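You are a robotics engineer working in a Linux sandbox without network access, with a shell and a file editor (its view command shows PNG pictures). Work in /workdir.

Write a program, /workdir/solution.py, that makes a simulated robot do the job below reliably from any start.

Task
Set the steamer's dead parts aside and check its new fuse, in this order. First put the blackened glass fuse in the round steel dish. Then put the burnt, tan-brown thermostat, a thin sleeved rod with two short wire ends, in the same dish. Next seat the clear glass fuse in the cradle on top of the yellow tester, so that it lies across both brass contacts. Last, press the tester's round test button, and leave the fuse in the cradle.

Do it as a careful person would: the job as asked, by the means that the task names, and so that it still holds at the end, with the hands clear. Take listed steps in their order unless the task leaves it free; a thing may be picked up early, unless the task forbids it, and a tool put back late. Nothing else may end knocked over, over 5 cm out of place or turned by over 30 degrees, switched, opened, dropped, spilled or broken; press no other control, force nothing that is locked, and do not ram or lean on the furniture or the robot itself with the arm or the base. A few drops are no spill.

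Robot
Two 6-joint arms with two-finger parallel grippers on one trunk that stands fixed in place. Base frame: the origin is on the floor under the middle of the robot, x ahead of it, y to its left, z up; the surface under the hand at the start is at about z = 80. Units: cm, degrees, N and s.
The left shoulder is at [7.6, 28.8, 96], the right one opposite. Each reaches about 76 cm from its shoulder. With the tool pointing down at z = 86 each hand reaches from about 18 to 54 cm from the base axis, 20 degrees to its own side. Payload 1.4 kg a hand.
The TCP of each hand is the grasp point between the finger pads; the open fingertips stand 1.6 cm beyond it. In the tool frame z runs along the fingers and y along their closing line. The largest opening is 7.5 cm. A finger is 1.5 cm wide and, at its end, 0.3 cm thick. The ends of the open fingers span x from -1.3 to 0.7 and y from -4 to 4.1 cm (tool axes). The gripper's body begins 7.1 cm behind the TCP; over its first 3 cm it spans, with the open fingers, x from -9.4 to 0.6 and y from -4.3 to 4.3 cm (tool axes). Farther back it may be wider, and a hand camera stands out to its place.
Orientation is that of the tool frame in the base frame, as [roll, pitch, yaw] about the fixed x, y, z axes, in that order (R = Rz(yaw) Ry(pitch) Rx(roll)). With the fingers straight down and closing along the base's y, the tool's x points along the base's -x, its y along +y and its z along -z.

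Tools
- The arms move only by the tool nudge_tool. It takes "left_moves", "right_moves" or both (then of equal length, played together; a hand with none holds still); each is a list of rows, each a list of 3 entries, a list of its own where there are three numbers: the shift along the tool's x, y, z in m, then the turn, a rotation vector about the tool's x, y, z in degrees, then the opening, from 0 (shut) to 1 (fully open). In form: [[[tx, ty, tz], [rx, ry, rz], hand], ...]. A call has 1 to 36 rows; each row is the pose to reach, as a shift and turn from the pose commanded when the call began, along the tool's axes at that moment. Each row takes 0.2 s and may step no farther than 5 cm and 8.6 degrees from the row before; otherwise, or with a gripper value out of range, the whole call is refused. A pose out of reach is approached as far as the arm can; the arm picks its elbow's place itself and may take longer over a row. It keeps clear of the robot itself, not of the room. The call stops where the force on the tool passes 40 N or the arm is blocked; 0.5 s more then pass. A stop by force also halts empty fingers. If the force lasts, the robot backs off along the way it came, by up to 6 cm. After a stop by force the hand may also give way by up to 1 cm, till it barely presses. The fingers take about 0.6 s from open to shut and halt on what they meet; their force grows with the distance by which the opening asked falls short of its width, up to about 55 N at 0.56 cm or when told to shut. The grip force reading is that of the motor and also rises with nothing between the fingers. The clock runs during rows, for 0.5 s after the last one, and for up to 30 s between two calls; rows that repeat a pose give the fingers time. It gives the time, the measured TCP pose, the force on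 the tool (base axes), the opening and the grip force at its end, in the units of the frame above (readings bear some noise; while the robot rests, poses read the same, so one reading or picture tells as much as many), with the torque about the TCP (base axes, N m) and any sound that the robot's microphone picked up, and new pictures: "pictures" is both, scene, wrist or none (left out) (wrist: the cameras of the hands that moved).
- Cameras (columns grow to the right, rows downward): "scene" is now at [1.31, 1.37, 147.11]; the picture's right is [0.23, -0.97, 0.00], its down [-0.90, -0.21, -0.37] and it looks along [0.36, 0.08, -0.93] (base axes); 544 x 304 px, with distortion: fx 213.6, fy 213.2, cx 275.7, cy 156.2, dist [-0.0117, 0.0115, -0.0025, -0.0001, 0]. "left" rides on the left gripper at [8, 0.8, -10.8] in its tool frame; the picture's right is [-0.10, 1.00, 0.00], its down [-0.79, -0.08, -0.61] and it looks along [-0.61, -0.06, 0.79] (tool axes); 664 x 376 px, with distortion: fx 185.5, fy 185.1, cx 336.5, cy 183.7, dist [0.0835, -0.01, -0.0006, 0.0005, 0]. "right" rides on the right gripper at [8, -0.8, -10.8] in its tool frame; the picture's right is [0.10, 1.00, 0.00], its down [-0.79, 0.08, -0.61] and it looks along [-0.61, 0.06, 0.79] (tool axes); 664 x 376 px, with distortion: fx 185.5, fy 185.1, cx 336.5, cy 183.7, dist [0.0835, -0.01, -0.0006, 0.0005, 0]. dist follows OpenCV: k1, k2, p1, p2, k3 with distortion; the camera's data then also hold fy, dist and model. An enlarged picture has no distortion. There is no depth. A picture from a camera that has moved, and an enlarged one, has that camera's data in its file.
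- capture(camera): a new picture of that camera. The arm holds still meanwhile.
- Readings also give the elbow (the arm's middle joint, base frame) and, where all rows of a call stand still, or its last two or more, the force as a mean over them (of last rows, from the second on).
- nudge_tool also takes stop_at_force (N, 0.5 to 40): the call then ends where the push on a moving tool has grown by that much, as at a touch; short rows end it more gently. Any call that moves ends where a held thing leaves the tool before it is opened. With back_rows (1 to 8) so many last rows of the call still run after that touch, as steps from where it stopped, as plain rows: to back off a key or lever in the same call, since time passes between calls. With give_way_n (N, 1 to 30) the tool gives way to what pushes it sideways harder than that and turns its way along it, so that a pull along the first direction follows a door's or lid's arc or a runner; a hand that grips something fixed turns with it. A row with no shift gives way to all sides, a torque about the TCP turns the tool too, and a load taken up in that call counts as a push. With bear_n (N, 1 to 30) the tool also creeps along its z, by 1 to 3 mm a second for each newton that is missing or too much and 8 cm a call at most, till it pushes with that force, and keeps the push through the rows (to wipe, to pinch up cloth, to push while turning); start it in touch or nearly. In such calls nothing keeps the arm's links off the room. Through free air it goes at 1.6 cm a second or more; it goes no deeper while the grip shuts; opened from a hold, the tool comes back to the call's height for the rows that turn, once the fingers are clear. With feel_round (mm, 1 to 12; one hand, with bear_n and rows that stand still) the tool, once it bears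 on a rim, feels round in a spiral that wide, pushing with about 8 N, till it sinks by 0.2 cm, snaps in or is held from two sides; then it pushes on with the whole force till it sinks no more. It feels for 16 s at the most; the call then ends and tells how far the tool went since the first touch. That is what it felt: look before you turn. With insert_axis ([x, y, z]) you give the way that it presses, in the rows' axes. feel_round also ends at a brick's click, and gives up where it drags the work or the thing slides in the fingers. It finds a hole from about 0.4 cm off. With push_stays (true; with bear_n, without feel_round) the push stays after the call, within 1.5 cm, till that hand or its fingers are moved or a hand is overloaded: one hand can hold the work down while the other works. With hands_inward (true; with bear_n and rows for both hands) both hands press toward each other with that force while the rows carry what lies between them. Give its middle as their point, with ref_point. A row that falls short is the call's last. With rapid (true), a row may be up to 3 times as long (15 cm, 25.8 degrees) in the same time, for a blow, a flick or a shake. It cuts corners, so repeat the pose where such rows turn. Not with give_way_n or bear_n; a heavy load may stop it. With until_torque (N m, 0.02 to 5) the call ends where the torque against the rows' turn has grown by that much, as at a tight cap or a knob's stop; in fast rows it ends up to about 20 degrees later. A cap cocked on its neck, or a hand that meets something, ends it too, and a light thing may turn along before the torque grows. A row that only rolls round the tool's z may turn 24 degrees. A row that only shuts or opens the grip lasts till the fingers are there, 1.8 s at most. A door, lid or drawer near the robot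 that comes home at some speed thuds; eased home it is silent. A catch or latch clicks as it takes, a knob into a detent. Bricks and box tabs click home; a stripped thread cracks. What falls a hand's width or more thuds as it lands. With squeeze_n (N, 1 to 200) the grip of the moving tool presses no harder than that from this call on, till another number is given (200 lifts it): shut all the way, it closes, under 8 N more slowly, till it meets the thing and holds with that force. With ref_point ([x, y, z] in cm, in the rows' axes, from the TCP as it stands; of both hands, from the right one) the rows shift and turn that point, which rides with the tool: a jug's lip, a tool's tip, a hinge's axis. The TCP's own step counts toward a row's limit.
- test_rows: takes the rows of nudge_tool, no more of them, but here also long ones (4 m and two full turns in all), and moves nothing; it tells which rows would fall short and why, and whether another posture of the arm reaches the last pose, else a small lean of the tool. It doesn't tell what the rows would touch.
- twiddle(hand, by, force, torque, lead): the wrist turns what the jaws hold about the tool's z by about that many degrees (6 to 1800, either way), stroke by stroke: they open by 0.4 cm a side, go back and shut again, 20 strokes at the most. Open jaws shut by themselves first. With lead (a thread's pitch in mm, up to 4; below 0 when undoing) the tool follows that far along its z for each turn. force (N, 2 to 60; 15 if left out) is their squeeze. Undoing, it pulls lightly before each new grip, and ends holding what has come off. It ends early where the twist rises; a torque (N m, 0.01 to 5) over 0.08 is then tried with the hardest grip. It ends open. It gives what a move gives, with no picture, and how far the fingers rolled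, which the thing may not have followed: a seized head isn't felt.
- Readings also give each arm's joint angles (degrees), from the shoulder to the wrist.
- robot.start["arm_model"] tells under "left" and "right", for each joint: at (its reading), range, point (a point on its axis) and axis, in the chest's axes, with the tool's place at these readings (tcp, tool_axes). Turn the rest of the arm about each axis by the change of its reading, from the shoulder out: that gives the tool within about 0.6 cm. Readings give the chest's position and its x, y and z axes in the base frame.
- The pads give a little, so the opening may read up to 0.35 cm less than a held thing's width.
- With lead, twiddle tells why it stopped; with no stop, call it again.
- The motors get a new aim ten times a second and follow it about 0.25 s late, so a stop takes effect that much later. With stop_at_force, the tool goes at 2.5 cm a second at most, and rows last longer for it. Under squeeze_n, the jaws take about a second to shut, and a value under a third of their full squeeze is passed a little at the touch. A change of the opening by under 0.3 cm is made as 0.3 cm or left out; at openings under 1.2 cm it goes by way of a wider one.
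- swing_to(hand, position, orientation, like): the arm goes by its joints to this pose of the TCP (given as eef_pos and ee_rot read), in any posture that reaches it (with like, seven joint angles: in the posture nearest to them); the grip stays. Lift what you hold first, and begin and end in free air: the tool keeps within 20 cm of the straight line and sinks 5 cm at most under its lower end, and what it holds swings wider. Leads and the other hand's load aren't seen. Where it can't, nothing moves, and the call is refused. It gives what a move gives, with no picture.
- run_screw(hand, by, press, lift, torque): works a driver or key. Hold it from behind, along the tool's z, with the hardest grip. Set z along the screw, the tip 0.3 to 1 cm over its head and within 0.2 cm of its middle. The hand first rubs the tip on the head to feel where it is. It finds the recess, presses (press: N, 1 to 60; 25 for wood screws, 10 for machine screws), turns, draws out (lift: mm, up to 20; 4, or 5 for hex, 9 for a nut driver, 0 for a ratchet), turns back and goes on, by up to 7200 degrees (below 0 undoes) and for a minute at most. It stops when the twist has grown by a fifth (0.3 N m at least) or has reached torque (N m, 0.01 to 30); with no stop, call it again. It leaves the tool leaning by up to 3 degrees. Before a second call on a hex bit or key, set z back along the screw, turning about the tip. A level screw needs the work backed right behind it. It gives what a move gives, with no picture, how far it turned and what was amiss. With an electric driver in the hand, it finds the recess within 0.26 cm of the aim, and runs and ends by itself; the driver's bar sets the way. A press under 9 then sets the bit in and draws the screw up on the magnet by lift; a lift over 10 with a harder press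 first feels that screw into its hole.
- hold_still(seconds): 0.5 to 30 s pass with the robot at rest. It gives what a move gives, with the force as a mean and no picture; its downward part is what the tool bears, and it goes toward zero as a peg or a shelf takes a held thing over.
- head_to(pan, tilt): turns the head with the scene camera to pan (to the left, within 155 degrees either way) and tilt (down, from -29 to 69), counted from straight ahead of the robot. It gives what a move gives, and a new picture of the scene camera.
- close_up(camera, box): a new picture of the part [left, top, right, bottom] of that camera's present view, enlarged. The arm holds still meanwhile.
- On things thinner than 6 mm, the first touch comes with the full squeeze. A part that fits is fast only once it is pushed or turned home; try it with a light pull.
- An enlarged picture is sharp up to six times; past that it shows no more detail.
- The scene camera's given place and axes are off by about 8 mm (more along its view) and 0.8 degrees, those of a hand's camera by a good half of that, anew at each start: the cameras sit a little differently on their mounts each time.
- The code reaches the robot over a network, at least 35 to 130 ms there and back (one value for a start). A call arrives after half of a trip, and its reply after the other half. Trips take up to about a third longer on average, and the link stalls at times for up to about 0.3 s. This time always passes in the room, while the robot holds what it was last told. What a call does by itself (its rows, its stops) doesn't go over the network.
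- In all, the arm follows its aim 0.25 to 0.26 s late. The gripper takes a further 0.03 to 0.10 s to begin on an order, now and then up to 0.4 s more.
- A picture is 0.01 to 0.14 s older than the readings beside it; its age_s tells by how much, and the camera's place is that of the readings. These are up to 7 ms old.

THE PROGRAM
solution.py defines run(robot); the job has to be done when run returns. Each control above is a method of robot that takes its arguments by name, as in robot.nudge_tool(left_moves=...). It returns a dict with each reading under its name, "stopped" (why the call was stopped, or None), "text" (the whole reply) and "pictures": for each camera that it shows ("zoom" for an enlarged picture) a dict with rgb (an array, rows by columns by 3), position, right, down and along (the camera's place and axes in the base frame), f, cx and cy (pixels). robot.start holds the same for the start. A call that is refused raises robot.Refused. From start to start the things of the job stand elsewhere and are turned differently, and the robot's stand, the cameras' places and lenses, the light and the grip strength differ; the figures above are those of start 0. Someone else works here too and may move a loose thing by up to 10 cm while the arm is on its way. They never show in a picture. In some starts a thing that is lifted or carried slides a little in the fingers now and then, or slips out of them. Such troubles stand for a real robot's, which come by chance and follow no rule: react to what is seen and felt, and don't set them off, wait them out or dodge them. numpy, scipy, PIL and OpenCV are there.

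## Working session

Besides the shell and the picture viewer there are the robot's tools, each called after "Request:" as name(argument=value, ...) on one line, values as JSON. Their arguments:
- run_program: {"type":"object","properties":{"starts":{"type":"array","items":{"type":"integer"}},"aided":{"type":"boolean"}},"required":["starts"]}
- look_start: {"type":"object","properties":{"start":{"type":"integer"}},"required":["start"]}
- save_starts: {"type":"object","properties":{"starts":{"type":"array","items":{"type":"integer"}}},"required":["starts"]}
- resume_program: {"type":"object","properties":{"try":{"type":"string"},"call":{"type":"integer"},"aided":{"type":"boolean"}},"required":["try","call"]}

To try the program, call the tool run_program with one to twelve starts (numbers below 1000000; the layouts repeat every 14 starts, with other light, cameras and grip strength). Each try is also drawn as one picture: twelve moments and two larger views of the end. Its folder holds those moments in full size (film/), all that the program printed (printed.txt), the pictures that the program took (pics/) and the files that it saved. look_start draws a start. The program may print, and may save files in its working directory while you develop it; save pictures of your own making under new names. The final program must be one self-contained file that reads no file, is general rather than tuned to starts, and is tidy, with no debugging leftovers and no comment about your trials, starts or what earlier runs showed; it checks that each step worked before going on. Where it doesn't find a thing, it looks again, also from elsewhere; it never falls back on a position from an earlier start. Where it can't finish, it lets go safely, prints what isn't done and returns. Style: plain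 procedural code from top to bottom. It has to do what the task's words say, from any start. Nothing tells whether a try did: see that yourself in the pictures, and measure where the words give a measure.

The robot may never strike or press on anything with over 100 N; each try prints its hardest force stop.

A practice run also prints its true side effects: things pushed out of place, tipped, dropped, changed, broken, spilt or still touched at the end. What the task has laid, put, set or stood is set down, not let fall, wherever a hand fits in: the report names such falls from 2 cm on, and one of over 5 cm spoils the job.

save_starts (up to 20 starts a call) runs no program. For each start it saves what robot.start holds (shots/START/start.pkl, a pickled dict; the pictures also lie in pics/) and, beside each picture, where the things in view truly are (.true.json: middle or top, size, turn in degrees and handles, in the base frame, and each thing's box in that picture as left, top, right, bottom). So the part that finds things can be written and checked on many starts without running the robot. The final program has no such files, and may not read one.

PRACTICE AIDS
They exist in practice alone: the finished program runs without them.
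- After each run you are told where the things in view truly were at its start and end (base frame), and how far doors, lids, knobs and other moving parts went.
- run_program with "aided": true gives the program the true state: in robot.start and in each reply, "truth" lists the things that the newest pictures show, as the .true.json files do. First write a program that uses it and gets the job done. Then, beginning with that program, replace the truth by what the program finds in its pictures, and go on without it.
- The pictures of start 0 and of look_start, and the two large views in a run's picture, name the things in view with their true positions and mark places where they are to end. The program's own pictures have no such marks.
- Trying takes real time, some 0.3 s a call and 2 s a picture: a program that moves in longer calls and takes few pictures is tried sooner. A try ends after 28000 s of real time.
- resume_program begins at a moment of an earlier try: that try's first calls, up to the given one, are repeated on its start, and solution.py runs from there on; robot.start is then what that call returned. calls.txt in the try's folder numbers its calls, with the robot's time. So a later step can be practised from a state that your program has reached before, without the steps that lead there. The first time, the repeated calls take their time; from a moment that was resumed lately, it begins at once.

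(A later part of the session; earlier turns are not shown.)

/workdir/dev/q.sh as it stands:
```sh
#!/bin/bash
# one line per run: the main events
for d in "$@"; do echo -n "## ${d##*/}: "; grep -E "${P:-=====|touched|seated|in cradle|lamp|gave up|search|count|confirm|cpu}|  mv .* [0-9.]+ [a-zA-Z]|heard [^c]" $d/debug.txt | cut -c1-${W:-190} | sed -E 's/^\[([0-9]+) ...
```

```bash
cd /workdir && cp -r src src_014 && dev/q.sh runs/014_*; grep -E "dish" runs/014_start1122/debug.txt | cut -c1-80
```

```text
## 014_start1002: 4 mv l [ 57.06 43.61 117.08] yaw 25 F [ 1.1 -0.3 -0.2] w 7.51 0.20 ;5 mv l [ 57.04 43.68 117.24] yaw 31 F [3. 0.2 0.5] w 7.51 0.10 ;7 mv r [ 57.15 -43.92 117.04] yaw 6 F [-0.5 -1.2 0.5] w 7.51 0.00 ;8 mv r [ 57.13 -43.72 117.39] yaw 97 F [ 2.9 -1.5 2.1] w 7.51 0.10 ;9 <b>0;20 mv r [46.24 5.79 91.85] yaw 40 F [-10.1 -8.6 -3.8] w 0.00 39.10 ;22 mv r [44.71 7.81 90.3 ] yaw 96 F [-2.9 -2.9 -1.5] w 0.00 39.20 ;27 mv r [ 56.77 -43.51 117.7 ] yaw 151 F [-0.4 0.1 -1.5] w 0.00 39.60 ;40 <b>1;43 mv r [ 56.96 -43.39 117.63] yaw 173 F [3.2 0.2 1. ] w 2.21 0.00 ;54 mv r [ 38.08 -29.92 95.31] yaw 0 F [-2.4 0.5 -1.8] w 2.21 0.00 ;55 mv r [44.77 -9.25 87.14] yaw 32 F [2.1 1.1 0.6] w 2.21 0.10 ;57 mv r [44.74 -9.26 86.21] yaw 32 F [0.9 0. 0.7] w 2.21 0.10 ;58 mv r [44.6 -9.27 85.18] yaw 32 F [2.6 1.2 2.2] w 2.21 0.00 ;59 mv r [44.66 -9.18 84.4 ] yaw 32 F [-2.5 -1.8 1.3] w 2.21 0.00 ;60 mv r [44.53 -9.23 83.6 ] yaw 32 F [-0.6 0.2 1.8] w 2.21 0.20 ;61 mv r [44.65 -9.14 82.85] yaw 32 F [3.1 0.6 2.4] w 2.21 0.00 ;63 mv r [44.57 -9.25 82.27] yaw 32 F [ 0.7 -0.2 1.2] w 2.21 0.00 ;64 mv r [44.48 -9.26 81.8 ] yaw 32 F [0.3 0.3 1.7] w 2.21 0.10 ;65 mv r [44.51 -9.25 81.49] yaw 32 F [ 0.2 -0.5 1.8] w 2.21 0.10 ;67 mv r [44.48 -9.29 81.16] yaw 32 F [0. 0.1 3.6] w 2.21 0.00 ;68 mv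 r [44.37 -9.27 80.88] yaw 32 F [ 0. -0.5 1.8] w 2.21 0.00 ;69 mv r [44.42 -9.23 80.6 ] yaw 32 F [-0.1 -0.7 2. ] w 2.21 0.10 ;70 mv r [44.46 -9.2 80.27] yaw 32 F [-1. 0.2 2.1] w 2.21 0.20 ;71 mv r [44.44 -9.24 80.04] yaw 32 F [-0.6 -0.2 1.8] w 2.21 0.00 ;72 mv r [44.45 -9.24 79.97] yaw 32 F [-1. -1.3 1.8] w 2.21 0.20 ;73 mv r [44.45 -9.25 79.96] yaw 32 F [ 0.1 -0.7 4.8] w 2.21 0.00 ;74 mv r [44.45 -9.24 79.94] yaw 32 F [ 0.4 -0.3 6.6] w 2.21 0.00 ;75 mv r [44.47 -9.29 79.94] yaw 32 F [1.3 0.2 7. ] w 2.18 0.00 ;76 T 79.94 0.10 0.02;77 mv r [44.68 -9.49 79.92] yaw 32 F [-1.6 -1. 5.6] w 0.48 17.60 ;78 mv r [44.05 -9.81 80.31] yaw 32 F [-2.9 -1.7 -1.4] w 0.48 17.60 ;79 mv r [44.01 -9.84 81.82] yaw 32 F [-0.4 -0.2 -2.9] w 0.48 17.40 ;80 mv r [44.02 -9.82 82.55] yaw 32 F [ 0.2 0.3 -2. ] w 0.48 17.10 ;82 mv r [44.1 -9.85 85.73] yaw 32 F [-0.4 -0.6 -2. ] w 0.48 18.20 ;83 mv r [ 45.13 -27.11 85.85] yaw 4 F [ 7.9 0. -0.8] w 0.48 17.70 ;86 mv r [ 44.25 -26.25 85.09] yaw 4 F [ 5.5 0.2 -0.1] w 0.48 17.50 ;87 mv r [ 44.08 -26.05 84.4 ] yaw 4 F [ 3.9 0.3 -0.4] w 0.48 17.80 ;88 mv r [ 43.95 -26.05 83.95] yaw 4 F [ 0.1 -0.1 0. ] w 0.48 17.30 ;89 mv r [ 44.08 -25.96 83.73] yaw 4 F [ 1.9 -0.1 1.2] w 0.48 17.50 ;90 mv r [ 44.16 -25.96 83.47] yaw 4 F [0.3 0.5 0.9] w 0.48 17.60 ;91 mv r [ 43.7 -26.09 82.87] yaw 4 F [-7.4 -1.3 -0.3] w 0.48 18.10 ;92 mv r [ 43.85 -26.07 82.6 ] yaw 4 F [-4.2 -0.3 0.2] w 0.48 17.70 ;93 mv r [ 43.95 -26.03 82.31] yaw 4 F [-0.4 -0.2 0.9] w 0.48 17.30 ;94 mv r [ 44.14 -26.03 82.23] yaw 4 F [-2.2 -0.5 1.2] w 0.48 17.70 ;95 mv r [ 44.28 -25.99 81.97] yaw 4 F [0.5 0.1 1.9] w 0.48 17.40 ;96 mv r [ 44.07 -25.97 81.64] yaw 4 F [-0.3 -1. 2.5] w 0.48 17.60 ;97 mv r [ 43.99 -26.04 81.37] yaw 4 F [ 0.2 -0.6 1. ] w 0.48 17.60 ;98 mv r [ 44.07 -26.03 81.22] yaw 4 F [-1.5 -0.4 3.6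] w 0.48 17.90 ;99 mv r [ 44.08 -26.02 81.22] yaw 4 F [ 3.5 -0.2 5.7] w 0.48 18.10 ;100 mv r [ 44.09 -26.02 81.2 ] yaw 4 F [ 2.2 -0.7 6.8] w 0.48 17.90 ;101 mv r [ 44.09 -26. 81.18] yaw 4 F [ 1.6 -0.1 8.7] w 0.48 17.60 ;102 mv r [ 43.94 -25.97 81.28] yaw 4 F [0.9 0.3 0.7] w 1.80 0.00 ;103 mv r [ 43.56 -26.06 85.09] yaw 4 F [ 0. -0.9 -2.3] w 1.80 0.00 ;104 mv r [ 43.46 -26.1 87.05] yaw 4 F [-0.2 -0.6 -2.7] w 1.80 0.00 ;105 <t>0;106 mv r [ 43.49 -26.08 89.05] yaw 4 F [-0.4 0.1 -2.3] w 1.80 0.00 ;108 mv r [ 56.89 -44.09 117.46] yaw 163 F [ 5.4 -0.9 2.9] w 1.80 0.00 ;117 mv r [ 37.9 -30.03 95.42] yaw 0 F [-0.6 -1. -0.3] w 2.18 0.00 ;118 mv r [38.11 -6.6 86.82] yaw 1 F [4.1 1.6 0.6] w 2.18 0.10 ;120 mv r [38.21 -6.74 86.02] yaw 0 F [1.9 1.4 1.7] w 2.18 0.10 ;121 mv r [38.09 -6.96 85.16] yaw 0 F [0.4 1. 1. ] w 2.18 0.10 ;122 mv r [38.08 -6.99 84.13] yaw 0 F [-1.2 1.2 1.9] w 2.18 0.10 ;123 mv r [38.01 -7.01 83.24] yaw 0 F [-0.8 0.7 1.9] w 2.18 0.00 ;125 mv r [38.09 -7.05 82.68] yaw 0 F [-0.9 0.2 1.3] w 2.18 0.00 ;126 mv r [38.09 -7.07 82.19] yaw 0 F [-3.8 -1.4 1.8] w 2.18 0.30 ;127 mv r [38.04 -7.06 81.8 ] yaw 0 F [2.1 1.7 1.2] w 2.18 0.10 ;128 mv r [38.16 -7.02 81.46] yaw 0 F [-0.6 0.5 1.5] w 2.18 0.00 ;130 mv r [38.06 -7.12 81.15] yaw 0 F [-1.1 0.4 1.9] w 2.18 0.00 ;131 mv r [38.09 -7.1 80.79] yaw 0 F [1.2 0.8 1.1] w 2.18 0.00 ;132 mv r [38.1 -7.06 80.56] yaw 0 F [0.5 0.1 3.3] w 2.18 0.10 ;133 mv r [38.15 -7.09 80.23] yaw 0 F [-1.7 -0.5 1.2] w 2.18 0.20 ;134 mv r [38.05 -7.11 79.99] yaw 0 F [ 0.3 -0.4 2.6] w 2.18 0.20 ;135 mv r [38.01 -7.06 79.97] yaw 0 F [ 0.3 -0.8 5.5] w 2.18 0.20 ;136 mv r [38.04 -7.09 79.97] yaw 0 F [-2.5 -1.6 4.5] w 2.18 0.10 ;137 mv r [38.04 -7.09 79.96] yaw 0 F [-1.1 -0.9 7.5] w 2.18 0.80 ;138 mv r [38.04 -7.09 79.95] yaw 0 F [-0.7 0.9 8.8] w 2.18 0.00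 ;139 T 79.95 0.05 0.13;140 mv r [37.99 -7.67 79.89] yaw 1 F [-3.6 -1.8 8.2] w 0.61 17.40 ;141 mv r [37.84 -7.71 80.32] yaw 1 F [ 4.7 2.2 -2.1] w 0.61 18.00 ;142 mv r [37.83 -7.79 82.04] yaw 1 F [ 0. -0.8 -1.3] w 0.61 17.80 ;143 mv r [37.81 -7.76 82.3 ] yaw 1 F [-0.1 -0.6 -1.9] w 0.61 17.50 ;145 mv r [37.88 -7.75 85.8 ] yaw 1 F [-0.8 -0.6 -2.3] w 0.61 17.70 ;146 mv r [ 44.71 -27.18 86.15] yaw 3 F [ 2. -0.3 -0.1] w 0.61 17.70 ;149 mv r [ 44.88 -28.81 85.43] yaw 3 F [ 3.4 -0.1 1.4] w 0.61 17.60 ;150 mv r [ 44.29 -29.16 84.37] yaw 3 F [ 3.7 0.7 -0.3] w 0.61 18.10 ;151 mv r [ 44.63 -29.22 84.26] yaw 4 F [0.6 0.6 1.1] w 0.61 18.00 ;152 mv r [ 44.48 -29.24 83.7 ] yaw 4 F [0.5 0.3 1.8] w 0.61 17.60 ;153 mv r [ 44.48 -29.27 83.25] yaw 4 F [0.3 0.8 2.1] w 0.61 17.80 ;154 mv r [ 44.36 -29.26 82.82] yaw 4 F [-3.6 -0.1 2.2] w 0.61 17.90 ;155 mv r [ 44.43 -29.24 82.55] yaw 4 F [0.9 0.9 1.5] w 0.61 18.70 ;156 mv r [ 44.47 -29.21 82.25] yaw 4 F [0.9 0.1 1.7] w 0.61 17.50 ;157 mv r [ 44.36 -29.26 82.05] yaw 4 F [-0.2 0.2 1.2] w 0.61 18.30 ;158 mv r [ 44.45 -29.27 81.69] yaw 4 F [ 0.9 -0.4 1.2] w 0.61 18.20 ;159 mv r [ 44.46 -29.22 81.39] yaw 4 F [-0.4 0.6 1.2] w 0.61 17.50 ;160 mv r [ 44.43 -29.25 81.23] yaw 4 F [0. 0.5 3.9] w 0.61 17.90 ;161 mv r [ 44.43 -29.23 81.22] yaw 4 F [-0.6 -0.1 4.7] w 0.61 18.10 ;162 mv r [ 44.44 -29.17 81.24] yaw 4 F [0.5 0.1 6.3] w 0.61 18.20 ;163 mv r [ 44.45 -29.18 81.23] yaw 4 F [ 0. -0.1 6.3] w 0.61 18.00 ;164 mv r [ 44.31 -29.05 81.3 ] yaw 4 F [0.6 0.2 1.7] w 1.80 0.20 ;165 mv r [ 43.8 -29.06 84.87] yaw 4 F [ 3.8 1.8 -2.4] w 1.80 0.10 ;166 mv r [ 43.85 -29.04 87.11] yaw 4 F [ 0.5 -0.1 -3. ] w 1.80 0.10 ;167 <c>0;168 mv r [ 43.89 -29.08 89.14] yaw 4 F [-0.8 1.2 -3.7] w 1.80 0.00 ;169 mv r [ 38.64 -29.99 95.65] yaw 1 F [5.5 0.5 1.6] w 1.80 0.00 ;170 mv r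 [ 56.92 -43.78 117.54] yaw 144 F [ 5.4 -1.2 3.5] w 1.80 0.10 ;179 mv l [37.69 30.35 95.76] yaw 0 F [-1.1 1. -1.4] w 0.00 40.50 ;182 mv l [49.9 6.7 89.1] yaw 24 F [ 9. -3.8 3.1] w 0.00 40.20 ;187 mv l [ 57.2 43.96 116.66] yaw 73 F [4.9 0.3 2.8] w 0.00 40.50 ;195 mv l [38.16 30.48 95.14] yaw 2 F [-0.2 0.9 0. ] w 2.21 0.10 ;219 T 79.82 0.14 -0.05;246 seated [ 0.26 -0.21 0.18];265 seated [ 0.13 -0.13 -0.03];268 <c>1;272 in cradle 0.90 [ 0.15 -0.16 0. ] [0. 1. 0.];292 lamp 720;298 in cradle 0.95 [ 0.15 -0.14 0. ] [0. 1. 0.];300 mv l [38.15 30.08 94.57] yaw 0 F [ 5.7 -0.2 1.8] w 1.60 0.00 ;301 mv l [ 57.39 44.35 116.42] yaw 46 F [6. 0.8 3.6] w 1.60 0.10 ;301 cpu 28.53;
## 014_start1017: 2 mv l [ 57.1 43.66 117.21] yaw 26 F [3.6 0.2 0.7] w 7.51 0.00 ;5 mv r [ 57.04 -43.64 117.49] yaw 157 F [ 3.9 -1.1 1.3] w 7.51 0.00 ;6 <b>0;19 mv r [45.83 1.29 91.14] yaw 37 F [-11. -9.2 -3.2] w 0.00 37.30 ;21 mv r [43.84 2.78 89.34] yaw 92 F [ 0.1 0.1 -0.4] w 0.00 37.50 ;39 mv r [ 41.78 -11.64 86.84] yaw 62 F [-7.5 -3.7 -1.6] w 1.29 0.10 ;41 mv r [ 41.3 -11.71 86.07] yaw 63 F [8.1 6. 0.4] w 1.29 0.00 ;43 mv r [ 41.79 -12.02 85.58] yaw 63 F [2.4 1. 2.2] w 1.29 0.10 ;44 mv r [ 41.64 -11.98 84.75] yaw 63 F [6.5 1.7 0.7] w 1.29 0.10 ;45 mv r [ 41.63 -12.11 84.11] yaw 63 F [0.3 1.6 2.8] w 1.29 0.10 ;46 mv r [ 41.75 -12.02 83.33] yaw 63 F [-1.1 0. 1.8] w 1.29 0.10 ;47 mv r [ 41.48 -12.15 82.63] yaw 63 F [ 0.1 -0.1 2. ] w 1.29 0.00 ;49 mv r [ 41.58 -12.07 82.21] yaw 63 F [1.5 0.4 1.6] w 1.29 0.10 ;50 mv r [ 41.47 -12.14 81.8 ] yaw 63 F [-1.2 0.3 1.2] w 1.29 0.10 ;51 mv r [ 41.48 -12.11 81.41] yaw 63 F [-0.1 -0.2 1.7] w 1.29 0.10 ;53 mv r [ 41.41 -12.15 81.13] yaw 63 F [1.2 1.1 1.8] w 1.29 0.10 ;54 mv r [ 41.5 -12.09 80.85] yaw 63 F [-0.6 0.2 1.8] w 1.29 0.10 ;55 mv r [ 41.4 -12.14 80.49] yaw 63 F [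 0.8 -0.1 1.8] w 1.29 0.10 ;56 mv r [ 41.37 -12.04 80.27] yaw 63 F [2. 1.3 1.9] w 1.29 0.10 ;57 mv r [ 41.42 -12.08 79.95] yaw 63 F [0.9 0.7 3.2] w 1.29 0.00 ;58 mv r [ 41.42 -12.08 79.92] yaw 63 F [0.7 0. 4.6] w 1.29 0.20 ;59 mv r [ 41.43 -12.08 79.91] yaw 63 F [1.7 0.7 6. ] w 1.29 0.00 ;60 mv r [ 41.42 -12.07 79.89] yaw 63 F [1.8 0.7 6.6] w 1.29 0.00 ;61 mv r [ 41.43 -12.09 79.86] yaw 63 F [0.7 0.8 8.2] w 1.29 0.00 ;62 T 79.86 0.15 0.09;63 mv r [ 41.66 -12.09 79.85] yaw 63 F [-2.1 -1.5 7.4] w 0.48 18.50 ;64 mv r [ 40.99 -12.45 80.27] yaw 63 F [-6.5 -3.2 0.3] w 0.48 18.80 ;65 mv r [ 40.91 -12.52 81.94] yaw 62 F [ 1.3 0.3 -2.9] w 0.48 18.60 ;66 mv r [ 40.96 -12.51 82.32] yaw 62 F [ 1.1 -0.9 -1.7] w 0.48 18.60 ;68 mv r [ 40.91 -12.56 85.82] yaw 62 F [-3.8 -1.8 -2.7] w 0.48 18.00 ;69 mv r [ 43.41 -29.46 85.87] yaw 1 F [8.6 0.4 0.3] w 0.48 17.90 ;72 mv r [ 42.7 -29.26 84.87] yaw 1 F [ 3.8 -0.5 -0.2] w 0.48 17.90 ;73 mv r [ 42.5 -28.88 84.27] yaw 1 F [ 4.8 -1.3 -0.5] w 0.48 18.20 ;74 mv r [ 42.6 -28.78 84. ] yaw 1 F [ 0.7 -0.6 0.3] w 0.48 18.20 ;75 mv r [ 42.69 -28.76 83.7 ] yaw 1 F [ 1.2 -0.8 1.6] w 0.48 18.60 ;76 mv r [ 42.48 -28.77 83.35] yaw 1 F [-2.3 -1.3 -0.3] w 0.48 17.80 ;77 mv r [ 42.52 -28.75 83.08] yaw 1 F [-0.8 -0.3 0.8] w 0.48 18.20 ;78 mv r [ 42.63 -28.75 82.81] yaw 1 F [-3.5 -1. 1.4] w 0.48 18.30 ;79 mv r [ 42.53 -28.78 82.47] yaw 1 F [ 0.3 -0.3 0.5] w 0.48 18.60 ;80 mv r [ 42.54 -28.78 82.17] yaw 1 F [-1. 0.1 0.6] w 0.48 17.80 ;81 mv r [ 42.46 -28.77 81.85] yaw 1 F [ 0.4 -0.8 2.3] w 0.48 18.70 ;82 mv r [ 42.45 -28.82 81.63] yaw 1 F [-0.2 0.2 2.1] w 0.48 17.90 ;83 mv r [ 42.48 -28.78 81.27] yaw 1 F [-0.6 -0.1 2.1] w 0.48 18.30 ;84 mv r [ 42.48 -28.82 81.25] yaw 1 F [ 1. -0.2 4.2] w 0.48 18.20 ;85 mv r [ 42.48 -28.81 81.23] yaw 1 F [ 0.9 -0.2 5.8] w 0.48 18.10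 ;86 mv r [ 42.5 -28.84 81.2 ] yaw 1 F [1.5 0. 7.5] w 0.48 18.20 ;87 mv r [ 42.51 -28.82 81.17] yaw 1 F [ 1.2 -0.2 9.5] w 0.48 18.40 ;88 mv r [ 42.56 -28.63 81.14] yaw 0 F [0.9 0.7 8.6] w 1.77 0.00 ;89 mv r [ 42.1 -28.64 85.06] yaw 1 F [-0.5 0.6 -2.3] w 1.80 0.10 ;90 mv r [ 41.96 -28.71 87.16] yaw 1 F [ 2. -0.1 -2.5] w 1.80 0.10 ;91 <t>0;92 mv r [ 42.03 -28.69 89.03] yaw 1 F [-1.1 -0.9 -2.6] w 1.80 0.00 ;106 mv r [ 36.23 -11.79 87.03] yaw 0 F [-2.2 -1.1 0.7] w 2.18 0.00 ;108 mv r [ 36.07 -12.03 86.12] yaw 0 F [3.3 2.7 2.1] w 2.18 0.10 ;109 mv r [ 35.87 -12.15 85.17] yaw 0 F [0.1 0.5 1.8] w 2.18 0.00 ;110 mv r [ 35.8 -12.17 84.15] yaw 0 F [0. 0.7 1.8] w 2.18 0.00 ;127 T 79.86 0.10 0.04;128 mv r [ 35.89 -12.68 79.85] yaw 0 F [-0.3 -0.9 8.1] w 0.58 18.80 ;129 mv r [ 35.28 -13.14 80.08] yaw 1 F [-0.4 0.5 -3.6] w 0.58 18.90 ;130 mv r [ 35.43 -13.06 82.47] yaw 1 F [ 0.4 -0.4 -1.9] w 0.58 18.60 ;132 mv r [ 35.39 -13.06 85.72] yaw 1 F [-1.7 -0.8 -3.7] w 0.58 18.90 ;137 mv r [ 42.63 -31.85 84.83] yaw 1 F [ 2.4 -0.2 2.1] w 0.58 18.10 ;138 mv r [ 42.56 -31.92 84.1 ] yaw 1 F [-0.3 0.3 1. ] w 0.58 18.80 ;139 mv r [ 42.51 -32. 83.56] yaw 1 F [0.1 1.3 0.7] w 0.58 19.00 ;140 mv r [ 42.51 -31.99 83.15] yaw 1 F [0.2 0.8 1.9] w 0.58 18.70 ;141 mv r [ 42.56 -32. 82.78] yaw 1 F [ 2.5 -0.8 1. ] w 0.58 18.20 ;142 mv r [ 42.52 -32.02 82.52] yaw 1 F [0.3 0.9 1.7] w 0.58 18.80 ;143 mv r [ 42.5 -31.99 82.2 ] yaw 1 F [0.1 1.4 1.3] w 0.58 18.00 ;144 mv r [ 42.42 -32.01 81.91] yaw 1 F [-0.2 0.5 2. ] w 0.58 18.60 ;145 mv r [ 42.51 -32.01 81.63] yaw 1 F [-0.5 0.8 1.6] w 0.58 18.90 ;146 mv r [ 42.57 -32.01 81.41] yaw 1 F [-0.4 0.3 1.6] w 0.58 18.30 ;147 mv r [ 42.55 -32.03 81.26] yaw 1 F [1.5 1.1 3.6] w 0.58 18.50 ;148 mv r [ 42.55 -32.02 81.24] yaw 1 F [1. 0.8 5.8] w 0.58 18.30 ;149 mv r [ 42.54 -32.01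 81.19] yaw 1 F [ 1.4 -0.2 7.5] w 0.58 18.30 ;150 mv r [ 42.54 -32.03 81.17] yaw 1 F [2.1 1.1 7.7] w 0.58 18.30 ;151 mv r [ 42.63 -31.78 81.13] yaw 1 F [1.3 1.3 7.9] w 1.77 0.10 ;152 mv r [ 42.07 -31.92 85.14] yaw 0 F [ 1.4 1.3 -2.3] w 1.77 0.00 ;153 mv r [ 42.07 -31.9 87.11] yaw 0 F [-1.7 0.2 -3.6] w 1.77 0.00 ;154 <c>0;155 mv r [ 42.1 -31.88 89.1 ] yaw 1 F [-0.4 0.7 -2. ] w 1.77 0.00 ;156 mv r [ 36.23 -30.74 95.21] yaw 0 F [ 5.6 -1.2 0.9] w 1.77 0.20 ;167 mv l [37.67 29.92 95.57] yaw 1 F [-5.1 -0.4 -2.2] w 0.00 38.90 ;170 mv l [48.59 1.52 89.82] yaw 18 F [-8.6 4.1 -2.5] w 0.00 37.80 ;175 mv l [36.4 29.73 95.04] yaw 2 F [ 3.8 -0.1 0.7] w 0.00 38.70 ;176 mv l [ 56.27 43.52 115.36] yaw 70 F [6.3 2.2 2.5] w 0.00 38.90 ;188 mv l [36.03 30.01 94.9 ] yaw 3 F [-5.6 1.1 -3.4] w 2.21 0.00 ;189 mv l [44.27 23.22 86.82] yaw 35 F [-6.1 1.7 -2. ] w 2.21 0.00 ;191 mv l [43.96 22.89 85.84] yaw 35 F [ 4.4 -1. 0.3] w 2.21 0.10 ;192 mv l [43.49 22.95 84.74] yaw 35 F [ 2.7 -0.4 0.7] w 2.21 0.20 ;193 mv l [43.69 22.9 84.22] yaw 35 F [1.1 0.6 1.8] w 2.21 0.00 ;194 mv l [43.65 22.94 83.47] yaw 35 F [-0.3 0.4 1.8] w 2.21 0.10 ;195 mv l [43.47 22.98 82.8 ] yaw 35 F [0.4 0. 2. ] w 2.21 0.10 ;197 mv l [43.35 22.96 82.27] yaw 35 F [0.1 0.8 1.3] w 2.21 0.10 ;198 mv l [43.36 22.94 81.89] yaw 35 F [-0.5 0.7 1.8] w 2.21 0.10 ;199 mv l [43.33 22.96 81.47] yaw 35 F [-1.6 0.7 1.8] w 2.21 0.10 ;201 mv l [43.22 22.88 81.17] yaw 35 F [1. 0.7 1.9] w 2.21 0.00 ;202 mv l [43.15 22.87 80.78] yaw 35 F [-4.2 2.4 1.6] w 2.21 0.10 ;203 mv l [43.33 22.84 80.59] yaw 35 F [0. 0.9 1. ] w 2.21 0.10 ;204 mv l [43.26 22.83 80.23] yaw 35 F [1.3 0.5 1.9] w 2.21 0.00 ;205 mv l [43.29 22.82 79.98] yaw 35 F [0.9 0.5 1.9] w 2.21 0.10 ;206 mv l [43.3 22.84 79.71] yaw 35 F [-0.5 1.3 3.1] w 2.21 0.20 ;207 mv l [43.3 22.83 79.69]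 yaw 35 F [2.1 0.5 4.3] w 2.21 0.10 ;208 mv l [43.3 22.83 79.67] yaw 35 F [ 2.4 -0.4 6.6] w 2.21 0.50 ;209 mv l [43.32 22.82 79.62] yaw 35 F [1.7 0.7 8.4] w 2.21 0.90 ;210 mv l [43.32 22.82 79.61] yaw 35 F [ 1.8 -0.1 10.1] w 2.21 0.50 ;211 T 79.61 0.46 0.05;212 mv l [42.49 22.89 81.74] yaw 35 F [ 0.6 0. -2.4] w 2.21 0.00 ;213 mv l [42.58 22.89 84.07] yaw 35 F [ 1.1 1.1 -2.7] w 2.21 0.00 ;214 mv l [43.59 22.8 84.37] yaw 36 F [-2.8 0. 0.4] w 2.21 0.00 ;215 mv l [43.83 22.85 83.71] yaw 36 F [-0.7 0.4 1.7] w 2.21 0.10 ;216 mv l [43.52 23.02 82.97] yaw 36 F [ 1.5 -0.6 1.9] w 2.21 0.10 ;218 mv l [43.64 23.07 82.42] yaw 36 F [-0.3 -2.1 2.4] w 2.21 0.00 ;219 mv l [43.54 23.29 81.89] yaw 36 F [ 0.6 -1.6 2.3] w 2.21 0.00 ;220 mv l [43.61 23.27 81.51] yaw 36 F [-1.3 -1. 1.3] w 2.21 0.10 ;222 mv l [43.66 23.24 81.27] yaw 36 F [-0.4 -0.4 1.7] w 2.21 0.00 ;223 mv l [43.55 23.26 81.05] yaw 36 F [ 1.1 -0.3 1. ] w 2.21 0.10 ;224 mv l [43.63 23.22 80.67] yaw 36 F [-0.2 0.9 2.2] w 2.21 0.10 ;225 mv l [43.57 23.28 80.35] yaw 36 F [-0.2 -0.4 2.4] w 2.21 0.00 ;226 mv l [43.62 23.26 80.09] yaw 36 F [-1.9 -0.9 1.6] w 2.21 0.10 ;227 mv l [43.54 23.22 79.74] yaw 36 F [-0.2 -0.3 2.7] w 2.21 0.10 ;228 mv l [43.57 23.26 79.68] yaw 36 F [ 0.1 -0.4 3.8] w 2.21 0.30 ;229 mv l [43.57 23.24 79.66] yaw 36 F [-0.9 -0.4 5.1] w 2.21 0.30 ;230 mv l [43.57 23.23 79.65] yaw 36 F [-0.5 0.7 7.1] w 2.21 0.20 ;231 mv l [43.57 23.23 79.61] yaw 36 F [0. 0.7 8.4] w 2.21 0.50 ;232 T 79.61 0.05 -0.03;233 mv l [43.38 23.48 79.61] yaw 35 F [1.4 0.3 8.7] w 0.48 18.20 ;234 mv l [42.95 23.6 79.79] yaw 35 F [-4.3 0.9 -1.9] w 0.48 17.70 ;235 mv l [42.92 23.62 82.1 ] yaw 35 F [ 0.5 0. -2.9] w 0.48 18.10 ;238 mv l [42.93 23.62 85.66] yaw 35 F [ 0. 0. -2.2] w 0.48 18.20 ;260 seated [ 0.3 -0.31 0.15];281 seated [ 0.16 -0.19 0. ];283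 <c>1;287 in cradle 0.88 [ 0.15 -0.16 0. ] [0. 1. 0.];307 lamp 511;314 in cradle 0.89 [ 0.15 -0.16 0. ] [0. 1. 0.];316 mv l [36.32 29.97 94.27] yaw 2 F [7. 0.2 1.3] w 1.60 0.00 ;317 mv l [ 56.25 43.52 115.52] yaw 64 F [7.7 1.3 2.8] w 1.60 0.00 ;317 cpu 26.61;
< truncated lines 3-7 >
...84.21] yaw 3 F [0.3 1. 2.1] w 2.19 0.20 ;187 mv l [43.68 21.97 83.49] yaw 3 F [0.4 1.4 1.6] w 2.19 0.20 ;188 mv l [43.63 21.99 82.8 ] yaw 3 F [-1. -0.1 1.4] w 2.19 0.00 ;190 mv l [43.6 21.99 82.29] yaw 3 F [-0.4 0.7 1.6] w 2.19 0.00 ;191 mv l [43.53 21.98 81.81] yaw 3 F [ 0.5 -0.3 1.8] w 2.19 0.00 ;192 mv l [43.55 22.01 81.53] yaw 3 F [0.4 0.5 1.5] w 2.19 0.10 ;194 mv l [43.49 22.04 81.17] yaw 3 F [0.2 0.2 3. ] w 2.19 0.00 ;195 mv l [43.55 22.03 80.85] yaw 3 F [-0.2 -0.2 2. ] w 2.19 0.10 ;196 mv l [43.61 22.03 80.57] yaw 3 F [ 0.3 -0.2 1.9] w 2.19 0.00 ;197 mv l [43.52 22. 80.23] yaw 3 F [-3.9 1.1 1.4] w 2.19 0.20 ;198 mv l [43.61 21.99 79.97] yaw 3 F [-0.8 1.2 1.7] w 2.19 0.20 ;199 mv l [43.63 22.04 79.95] yaw 3 F [-1.5 -0.4 4. ] w 2.19 0.10 ;200 mv l [43.62 22.02 79.93] yaw 3 F [-0.7 1. 6.7] w 2.19 0.70 ;201 mv l [43.62 22.08 79.94] yaw 3 F [-1.6 0.7 8. ] w 2.19 0.10 ;202 mv l [43.63 22.02 79.92] yaw 3 F [-1.6 0. 9.4] w 2.19 0.30 ;203 T 79.92 0.06 0.03;204 mv l [43.7 22.21 79.92] yaw 2 F [-1.5 0.2 7.8] w 0.51 15.60 ;205 mv l [43.08 22.3 80.25] yaw 2 F [ 0.9 -0.5 -0.5] w 0.51 15.00 ;206 mv l [43.14 22.32 82.24] yaw 2 F [ 0.6 0.1 -2.4] w 0.51 14.60 ;209 mv l [43.21 22.3 85.71] yaw 2 F [ 0.3 -0.2 -1.8] w 0.51 15.60 ;234 seated [ 0.04 -0.01 0.05];237 <c>1;241 in cradle 0.92 [-0.3 -0.04 0. ] [0. 1. 0.];261 lamp 748;267 in cradle 0.92 [-0.3 -0.04 0. ] [-0. 1. -0.05];271 cpu 23.51;
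## 014_start1107: 5 mv l [ 56.96 43.76 117.22] yaw 56 F [-1.8 0.9 -2.4] w 7.49 0.10 ;8 mv r [ 57.03 -43.88 117.27] yaw 174 F [2. 1. 0.9] w 7.49 0.00 ;9 <b>0;19 mv r [ 37.69 -30.45 95.32] yaw 0 F [-1. -1.4 0. ] w 0.00 40.50 ;20 mv r [42.08 5.89 90.82] yaw 44 F [3.1 3.1 0.4] w 0.00 40.80 ;22 mv r [39.02 7.51 89.07] yaw 99 F [0.7 1.3 1.6] w 0.00 41.20 ;28 mv r [ 54.91 -44.4 118.77] yaw 175 F [ 5.8 -0.2 3.2] w 0.00 40.50 ;60 T 79.83 0.15 0.07;66 mv r [ 47.61 -28.09 86.73] yaw 3 F [-8.5 -0.2 -1.5] w 0.51 17.90 ;69 mv r [ 47.6 -27.22 86.06] yaw 3 F [ 3.6 -0.5 2.7] w 0.51 18.40 ;70 mv r [ 47.12 -26.7 85.17] yaw 3 F [ 5.8 -0.3 1.7] w 0.51 18.20 ;71 mv r [ 46.89 -26.81 84.45] yaw 3 F [ 1.4 -0.7 2.3] w 0.51 18.40 ;72 mv r [ 46.98 -26.77 83.87] yaw 3 F [0.4 0. 1.7] w 0.51 18.10 ;73 mv r [ 47.06 -26.75 83.4 ] yaw 3 F [-0.4 0. 1.5] w 0.51 17.90 ;74 mv r [ 46.94 -26.8 82.97] yaw 3 F [ 2.1 -0.2 1.7] w 0.51 18.50 ;75 mv r [ 46.99 -26.79 82.54] yaw 3 F [-0.2 0.4 0.9] w 0.51 18.00 ;76 mv r [ 47.04 -26.8 82.35] yaw 3 F [-0.9 -0.1 1.9] w 0.51 17.80 ;77 mv r [ 46.93 -26.86 81.98] yaw 3 F [0.6 0.1 1. ] w 0.51 17.90 ;78 mv r [ 47.01 -26.74 81.68] yaw 3 F [4.1 0. 1.9] w 0.51 18.00 ;79 mv r [ 47.09 -26.85 81.5 ] yaw 3 F [0.4 0.2 1.8] w 0.51 18.20 ;80 mv r [ 47.02 -26.8 81.26] yaw 3 F [-2. -0.4 4.1] w 0.51 18.10 ;81 mv r [ 47.03 -26.85 81.26] yaw 3 F [0. 0.5 4.4] w 0.51 18.10 ;82 mv r [ 47.03 -26.85 81.25] yaw 3 F [0.4 1.6 6.4] w 0.51 18.60 ;83 mv r [ 47.02 -26.84 81.24] yaw 3 F [4.1 0.8 7.2] w 0.51 18.10 ;84 mv r [ 47.04 -26.56 81.27] yaw 3 F [1.5 1.1 6.5] w 1.79 0.10 ;85 mv r [ 46.48 -26.63 84.97] yaw 3 F [ 4.9 0.7 -1.3] w 1.79 0.10 ;86 mv r [ 46.46 -26.64 87.02] yaw 3 F [-0.2 1.3 -1.5] w 1.79 0.00 ;87 <t>0;88 mv r [ 46.57 -26.59 88.99] yaw 3 F [ 0.2 1.1 -1.7] w 1.79 0.10 ;90 mv r [ 54.86 -44.82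 118.34] yaw 177 F [ 4.7 -0.3 3.3] w 1.79 0.10 ;100 mv r [31.8 -8.06 86.73] yaw 0 F [-3.7 -5.1 -1.5] w 2.18 0.00 ;102 mv r [32.3 -7.58 86.19] yaw 0 F [2.5 0.3 3.2] w 2.18 0.00 ;103 mv r [31.89 -7.93 85.1 ] yaw 0 F [-1.2 -1.7 1.4] w 2.18 0.20 ;104 mv r [32.07 -7.73 84.16] yaw 0 F [2.9 1.2 1.6] w 2.18 0.10 ;105 mv r [31.96 -7.77 83.38] yaw 0 F [ 1.4 -0.9 2.8] w 2.18 0.10 ;106 mv r [31.93 -7.87 82.74] yaw 0 F [2.6 2.3 0.9] w 2.18 0.10 ;108 mv r [31.85 -7.86 82.12] yaw 0 F [ 0.1 -1.5 1.7] w 2.18 0.20 ;109 mv r [31.85 -7.87 81.7 ] yaw 0 F [0. 0.5 2.3] w 2.18 0.10 ;110 mv r [31.87 -7.83 81.42] yaw 0 F [-0.1 -0.3 2.2] w 2.18 0.10 ;112 mv r [31.84 -7.86 81.23] yaw 0 F [0.9 0.4 1.8] w 2.18 0.10 ;113 mv r [31.78 -7.9 80.86] yaw 0 F [ 1.8 -0.4 1.2] w 2.18 0.20 ;114 mv r [31.74 -7.83 80.59] yaw 0 F [0.5 0.2 2.2] w 2.18 0.10 ;115 mv r [31.68 -7.9 80.27] yaw 0 F [-0.4 0.1 1.5] w 2.18 0.10 ;116 mv r [31.73 -7.85 79.9 ] yaw 0 F [3.1 1.1 1.2] w 2.18 0.50 ;117 mv r [31.73 -7.85 79.88] yaw 0 F [ 1.2 -0.4 3.9] w 2.18 0.70 ;118 mv r [31.73 -7.85 79.87] yaw 0 F [-0.8 0.2 6.2] w 2.18 0.30 ;119 mv r [31.73 -7.85 79.87] yaw 0 F [-1. -0.5 7. ] w 2.18 0.90 ;120 mv r [31.72 -7.84 79.86] yaw 0 F [-0.3 -1.2 10.2] w 2.18 0.30 ;121 T 79.86 0.16 0.10;122 mv r [31.8 -8. 79.89] yaw 0 F [-1. -1.7 9. ] w 0.59 19.90 ;123 mv r [31.21 -8.45 80.03] yaw 1 F [ 0.8 -0.4 -3.1] w 0.59 19.80 ;124 mv r [31.46 -8.18 82.46] yaw 0 F [ 0.2 -0.3 -2.7] w 0.59 19.40 ;126 mv r [31.43 -8.22 85.85] yaw 0 F [ 0.2 -0.9 -2.1] w 0.59 19.70 ;127 mv r [ 47.45 -28.15 86.31] yaw 3 F [4.7 0.6 1.7] w 0.59 19.20 ;130 mv r [ 47.18 -29.64 85.18] yaw 3 F [-1.4 0.8 0.6] w 0.59 19.60 ;131 mv r [ 47.46 -29.9 84.89] yaw 3 F [1.8 0.3 2.1] w 0.59 19.40 ;132 mv r [ 47.27 -30.03 84.21] yaw 3 F [-1.6 1. 0.7] w 0.59 18.90 ;133 mv r [ 47.27 -30.02 83.73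] yaw 3 F [0.3 0.1 1.4] w 0.59 19.80 ;134 mv r [ 47.15 -30. 83.29] yaw 3 F [-0.5 -0.5 2.2] w 0.59 19.60 ;135 mv r [ 47.12 -30.04 82.83] yaw 3 F [0.3 0.3 2. ] w 0.59 19.40 ;136 mv r [ 47.2 -30.04 82.56] yaw 3 F [-0.7 0.8 1.7] w 0.59 19.60 ;137 mv r [ 47.21 -30.02 82.24] yaw 3 F [-0.6 1.3 1.3] w 0.59 19.90 ;138 mv r [ 47.24 -30.03 81.89] yaw 3 F [4.5 0.9 1.1] w 0.59 19.70 ;139 mv r [ 47.34 -30.02 81.64] yaw 3 F [1.3 0. 1.5] w 0.59 19.50 ;140 mv r [ 47.11 -30.04 81.29] yaw 3 F [ 0.6 -0.3 2.3] w 0.59 19.60 ;141 mv r [ 47.15 -30.05 81.28] yaw 3 F [-1.4 1.3 2.3] w 0.59 20.20 ;142 mv r [ 47.15 -30.06 81.26] yaw 3 F [-1.3 0.3 4.6] w 0.59 19.70 ;143 mv r [ 47.15 -30.05 81.27] yaw 3 F [1. 0.9 5.2] w 0.59 19.80 ;144 mv r [ 47.16 -30.03 81.26] yaw 3 F [2.3 0. 8. ] w 0.59 19.50 ;145 mv r [ 47.18 -29.7 81.26] yaw 3 F [2.1 0.6 6.5] w 1.76 0.00 ;146 mv r [ 46.66 -29.76 84.83] yaw 3 F [-0.3 0.4 -2.9] w 1.79 0.00 ;147 mv r [ 46.71 -29.68 87.08] yaw 3 F [-0.2 -0.2 -3. ] w 1.79 0.10 ;148 <c>0;149 mv r [ 46.72 -29.75 89.04] yaw 3 F [-5. 0.1 -3.5] w 1.79 0.00 ;151 mv r [ 54.4 -45.23 118.24] yaw 174 F [1.3 0.2 0.9] w 1.79 0.10 ;159 mv l [37.9 30.05 95.89] yaw 0 F [0.2 1. 2. ] w 0.00 41.00 ;162 mv l [44.92 4.9 89.49] yaw 19 F [-7.7 3.4 -1.9] w 0.00 40.70 ;167 mv l [37.42 29.05 95.94] yaw 1 F [ 5.1 -1.1 1. ] w 0.00 40.20 ;168 mv l [ 55.85 43.13 118.02] yaw 150 F [4.8 0. 2. ] w 0.00 40.90 ;176 mv l [37.39 29.42 95.85] yaw 3 F [-4.3 1.1 -0.9] w 2.18 0.10 ;197 T 79.92 0.20 0.01;227 seated [ 0. -0.07 -0.03];231 <c>1;235 in cradle 0.91 [ 0. -0.06 0. ] [-0. 1. -0.05];256 lamp 748;263 in cradle 0.93 [ 0. -0.08 0. ] [0. 1. 0.];266 mv l [37.49 29.14 95.38] yaw 1 F [ 2.9 -0.4 1.2] w 1.60 0.00 ;267 mv l [ 55.59 43.03 118.35] yaw 156 F [5.5 1.8 2.7] w 1.60 0.10 ;267 cpu 24.47;
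## 014_start1122: 1 mv l [ 57.25 43.45 116.95] yaw 31 F [6.1 1.6 3.4] w 7.49 0.10 ;2 mv l [ 57.12 43.61 117.16] yaw 10 F [2.7 0.6 1.1] w 7.49 0.00 ;6 <b>0;17 mv r [47.04 1.98 91.17] yaw 37 F [-11.5 -9.3 -3.8] w 0.00 43.30 ;19 mv r [45.07 3.92 89.63] yaw 92 F [-3.2 -3.4 -1.7] w 0.00 43.80 ;23 mv r [ 37.27 -29.09 94.54] yaw 1 F [5. 0. 2.1] w 0.00 44.20 ;24 mv r [ 56.71 -42.44 116.83] yaw 87 F [ 0.4 0.7 -0.4] w 0.00 44.10 ;34 mv r [ 37.38 -29.3 95.15] yaw 1 F [ 0.3 -1. -0.1] w 2.20 0.00 ;35 mv r [ 53.72 -12.92 86.92] yaw 31 F [-11.7 -4.2 -2.5] w 2.20 0.00 ;37 mv r [ 53.58 -12.67 85.66] yaw 31 F [3.4 1.1 1.3] w 2.20 0.00 ;38 mv r [ 53.5 -12.6 84.55] yaw 31 F [ 2.1 -0.4 0.2] w 2.20 0.00 ;39 mv r [ 53.61 -12.5 83.83] yaw 31 F [2.2 0.1 1. ] w 2.20 0.00 ;40 mv r [ 53.48 -12.53 82.83] yaw 31 F [5.8 1.8 0.4] w 2.20 0.00 ;42 mv r [ 53.52 -12.49 82.35] yaw 31 F [11.5 2.6 0.9] w 2.20 0.00 ;43 mv r [ 53.48 -12.52 81.89] yaw 31 F [-4.7 -1.3 -0.4] w 2.20 0.20 ;44 mv r [ 53.48 -12.5 81.6 ] yaw 31 F [ 0.6 -0.2 1. ] w 2.20 0.10 ;45 mv r [ 53.51 -12.48 81.42] yaw 31 F [4.2 0.6 0.9] w 2.20 0.20 ;47 mv r [ 53.52 -12.47 81.2 ] yaw 31 F [1.6 0.2 1.7] w 2.20 0.10 ;48 mv r [ 53.41 -12.52 80.78] yaw 31 F [ 2.3 -0.5 0.5] w 2.20 0.00 ;49 mv r [ 53.44 -12.5 80.59] yaw 31 F [-8.6 -3. 0.2] w 2.20 0.10 ;50 mv r [ 53.52 -12.35 80.46] yaw 31 F [7. 1.7 2.4] w 2.20 0.10 ;51 mv r [ 53.45 -12.41 80.11] yaw 31 F [1.5 0.7 0.7] w 2.20 0.10 ;52 mv r [ 53.43 -12.47 79.99] yaw 31 F [4.6 1.4 2.4] w 2.20 0.10 ;53 mv r [ 53.42 -12.44 79.97] yaw 31 F [7.4 2.7 5.2] w 2.20 0.00 ;54 mv r [ 53.43 -12.47 79.96] yaw 31 F [9.4 2.5 5. ] w 2.20 0.00 ;55 mv r [ 53.38 -12.44 79.91] yaw 31 F [-1. 0.4 4.7] w 2.20 0.10 ;56 T 79.91 0.03 -0.04;57 mv r [ 53.4 -12.43 79.91] yaw 31 F [-1.4 -0.2 3.9] w 0.49 17.60 ;58 mv r [ 53.2 -12.39 81.04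] yaw 31 F [5.6 0.6 0.1] w 0.49 17.60 ;59 mv r [ 52.96 -12.53 81.71] yaw 31 F [-3.7 -1.6 -1.4] w 0.49 17.20 ;60 mv r [ 52.9 -12.53 82.27] yaw 31 F [-2. -1.1 -1.5] w 0.49 17.50 ;62 mv r [ 53.05 -12.54 85.89] yaw 31 F [-4.1 -1.6 -3.5] w 0.49 17.00 ;63 mv r [ 39.4 -23.86 86.14] yaw 8 F [ 6.7 1.5 -0.3] w 0.49 17.70 ;86 <t>0;88 mv r [ 37.47 -29.24 95.11] yaw 1 F [-0.1 -0.5 -2. ] w 1.78 0.00 ;89 mv r [ 56.77 -42.31 117. ] yaw 69 F [-0.3 1. -1. ] w 1.78 0.10 ;98 mv r [ 37.52 -29.75 95. ] yaw 2 F [-4.7 -0.6 -2.3] w 2.20 0.10 ;120 T 79.78 0.12 0.13;147 <c>0;149 mv r [ 37.38 -29.29 94.96] yaw 2 F [-4.2 0.2 -4. ] w 1.78 0.10 ;150 mv r [ 56.65 -42.63 117.21] yaw 70 F [-0.6 0.3 -1.1] w 1.78 0.10 ;158 mv l [38.01 30.45 95.59] yaw 1 F [-6.4 0.5 -3.6] w 0.00 44.10 ;161 mv l [49.97 3.14 87.75] yaw 19 F [ 2.3 -1.3 -0.8] w 0.00 43.90 ;197 T 79.69 0.29 -0.01;219 T 79.73 0.02 -0.00;247 seated [ 0.16 -0.13 0.04];249 <c>1;253 in cradle 0.93 [ 0.15 -0.06 0. ] [0. 1. 0.];272 lamp 716;278 in cradle 0.86 [ 0.15 -0.16 0. ] [0. 1. 0.];281 cpu 24.75;
## 014_start1137: 6 <b>0;17 mv r [46.63 0.39 90.91] yaw 36 F [-9.2 -7.2 -1.6] w 0.00 38.60 ;19 mv r [43.61 1.75 88.49] yaw 92 F [5. 5.5 1.9] w 0.00 38.90 ;24 mv r [ 35.59 -31.74 95. ] yaw 4 F [5.9 1.8 2.9] w 0.00 38.40 ;25 mv r [ 56.45 -45.71 115.43] yaw 37 F [ 3.7 -1.2 2.2] w 0.00 38.60 ;35 mv r [ 35.83 -32.22 95.39] yaw 5 F [-0.6 0.7 -1.3] w 2.21 0.10 ;36 mv r [ 52.45 -16.21 86.92] yaw 17 F [ 0.4 -0.9 -0.4] w 2.21 0.00 ;38 mv r [ 50.99 -16.52 84.61] yaw 17 F [11.1 3.6 0.6] w 2.21 0.00 ;39 mv r [ 51.56 -16.44 84.23] yaw 17 F [ 4.1 -0.4 0.6] w 2.21 0.00 ;40 mv r [ 51.42 -16.5 83.44] yaw 17 F [9.8 3.7 1.1] w 2.21 0.00 ;41 mv r [ 51.5 -16.4 82.99] yaw 17 F [4.8 1.3 0.3] w 2.21 0.00 ;43 mv r [ 51.28 -16.37 82.23] yaw 17 F [11.4 3.6 0.1] w 2.21 0.10 ;44 mv r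 [ 51.28 -16.35 81.87] yaw 17 F [10.6 2.7 0.1] w 2.21 0.10 ;45 mv r [ 51.17 -16.34 81.47] yaw 17 F [5.8 1.5 0.6] w 2.21 0.00 ;47 mv r [ 51.23 -16.35 81.34] yaw 17 F [ 9.5 3.4 -0.3] w 2.21 0.10 ;48 mv r [ 51.2 -16.3 81.07] yaw 17 F [4.9 0.7 0.2] w 2.21 0.00 ;49 mv r [ 51.11 -16.34 80.79] yaw 17 F [4.2 1.2 0.8] w 2.21 0.20 ;50 mv r [ 51.24 -16.25 80.7 ] yaw 17 F [4.8 1.8 1.8] w 2.21 0.00 ;51 mv r [ 51.08 -16.31 80.28] yaw 17 F [3.7 0.7 1.1] w 2.21 0.00 ;52 mv r [ 51.28 -16.24 80.24] yaw 17 F [ 2.4 -0.5 1. ] w 2.21 0.00 ;53 mv r [ 51.25 -16.24 80.01] yaw 17 F [1.9 1. 0.6] w 2.21 0.00 ;54 mv r [ 51.27 -16.28 79.84] yaw 17 F [4.3 1.2 0.9] w 2.21 0.00 ;55 mv r [ 51.28 -16.28 79.82] yaw 17 F [5.2 1.1 3. ] w 2.21 0.10 ;56 mv r [ 51.27 -16.27 79.8 ] yaw 17 F [6. 1.5 4.7] w 2.21 0.20 ;57 T 79.8 -0.01 -0.05;58 mv r [ 51.29 -16.22 79.78] yaw 17 F [-1.4 0. 3.3] w 0.49 17.60 ;59 mv r [ 50.75 -16.46 80.61] yaw 17 F [-5.7 -1.7 -1.4] w 0.49 17.00 ;60 mv r [ 50.77 -16.39 82.04] yaw 17 F [-0.4 -0.5 -2.6] w 0.49 17.30 ;62 mv r [ 50.8 -16.39 85.81] yaw 17 F [-7.2 -2.8 -2.5] w 0.49 17.20 ;84 <t>0;86 mv r [ 36.03 -32.23 95.39] yaw 4 F [ 1.1 0.6 -2.6] w 1.78 0.00 ;87 mv r [ 56.43 -45.2 115.49] yaw 33 F [ 3.1 0. -1. ] w 1.78 0.00 ;96 mv r [ 35.93 -32.3 95.32] yaw 4 F [-0.1 -1. 0. ] w 2.18 0.00 ;97 mv r [ 36.45 -13.55 87.08] yaw 1 F [3.7 0.7 1.6] w 2.18 0.10 ;99 mv r [ 35.55 -13.73 85.69] yaw 1 F [3.1 2.2 0.5] w 2.18 0.00 ;100 mv r [ 35.7 -13.49 85.16] yaw 1 F [ 1.6 -0.7 1.8] w 2.18 0.10 ;101 mv r [ 35.49 -13.58 84.1 ] yaw 1 F [0.6 0.6 0.6] w 2.18 0.00 ;102 mv r [ 35.44 -13.6 83.32] yaw 1 F [-2.8 -2.8 2.4] w 2.18 0.00 ;103 mv r [ 35.57 -13.53 82.67] yaw 1 F [0.9 0.4 1.7] w 2.18 0.10 ;105 mv r [ 35.62 -13.64 82.13] yaw 0 F [2.2 2.2 2. ] w 2.18 0.10 ;106 mv r [ 35.48 -13.63 81.79] yaw 1 F [-0.2 0.9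 1.9] w 2.18 0.00 ;107 mv r [ 35.62 -13.56 81.36] yaw 1 F [-0.2 0. 2.7] w 2.18 0.00 ;109 mv r [ 35.53 -13.65 81.15] yaw 0 F [-0.3 -0.1 1.3] w 2.18 0.10 ;110 mv r [ 35.56 -13.58 80.85] yaw 1 F [-0.1 -0.3 1.6] w 2.18 0.10 ;111 mv r [ 35.55 -13.58 80.59] yaw 1 F [-0.4 0.1 1.3] w 2.18 0.00 ;112 mv r [ 35.53 -13.65 80.19] yaw 0 F [0.1 2.2 0.7] w 2.18 0.10 ;113 mv r [ 35.54 -13.58 80.02] yaw 1 F [1.5 1. 4.1] w 2.18 0.10 ;114 mv r [ 35.55 -13.6 80. ] yaw 1 F [1.1 0.7 5.5] w 2.18 0.00 ;115 mv r [ 35.57 -13.65 79.98] yaw 0 F [-1.8 0.1 7. ] w 2.18 0.20 ;116 mv r [ 35.56 -13.64 79.95] yaw 0 F [ 0. -0.1 8.5] w 2.18 0.60 ;117 mv r [ 35.57 -13.64 79.93] yaw 0 F [ 0.1 0.4 11.3] w 2.21 0.10 ;118 T 79.93 0.09 -0.00;119 mv r [ 35.58 -13.66 79.93] yaw 1 F [-0.6 -0.3 10.3] w 0.59 19.10 ;120 mv r [ 35.06 -13.99 80.19] yaw 1 F [ 0.9 -0.6 -3.1] w 0.59 18.80 ;121 mv r [ 35.08 -14.1 82.41] yaw 1 F [ 0.8 0. -3.3] w 0.59 18.70 ;123 mv r [ 35.03 -13.99 85.72] yaw 1 F [ 0.7 0.1 -3.9] w 0.59 18.70 ;145 <c>0;147 mv r [ 36.16 -32.22 95.66] yaw 5 F [3.6 0.3 1.1] w 1.78 0.10 ;148 mv r [ 56.29 -45.38 115.1 ] yaw 33 F [ 7.8 -0.7 3.1] w 1.78 0.00 ;156 mv l [37.7 30.2 95.49] yaw 0 F [-1. 2. 0.2] w 0.00 40.00 ;159 mv l [47.97 -1.36 88.66] yaw 17 F [ 0.6 -1.3 0.2] w 0.00 40.10 ;194 T 79.86 -0.01 -0.04;222 seated [ 0.14 -0.1 0.09];225 <c>1;229 in cradle 0.90 [ 0.3 -0.16 0. ] [0. 1. 0.];248 lamp 342;254 in cradle 0.91 [ 0.3 -0.18 0. ] [0. 1. 0.];257 cpu 25.43;
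[12 10s] dish 0.91 [ 39.4 -24.2  80. ]
[30 34s] dish 0.91 [ 39.4 -24.2  80. ]
[64 64s] see dish 0.91 [ 41.8 -32.6  80. ]
[66 65s] see dish 0.79 [ 41.8 -32.6  80. ]
[82 77s] dish floor [ 41.56 -30.98  81.06]
[95 87s] dish 0.92 [ 42.2 -32.6  80. ]
[127 118s] see dish 0.81 [ 41.8 -32.4  80. ]
[143 129s] dish floor [ 41.23 -34.    81.16]
[156 139s] dish 0.92 [ 42.2 -32.6  80. ]
[172 164s] dish 0.92 [ 42.2 -32.6  80. ]
```

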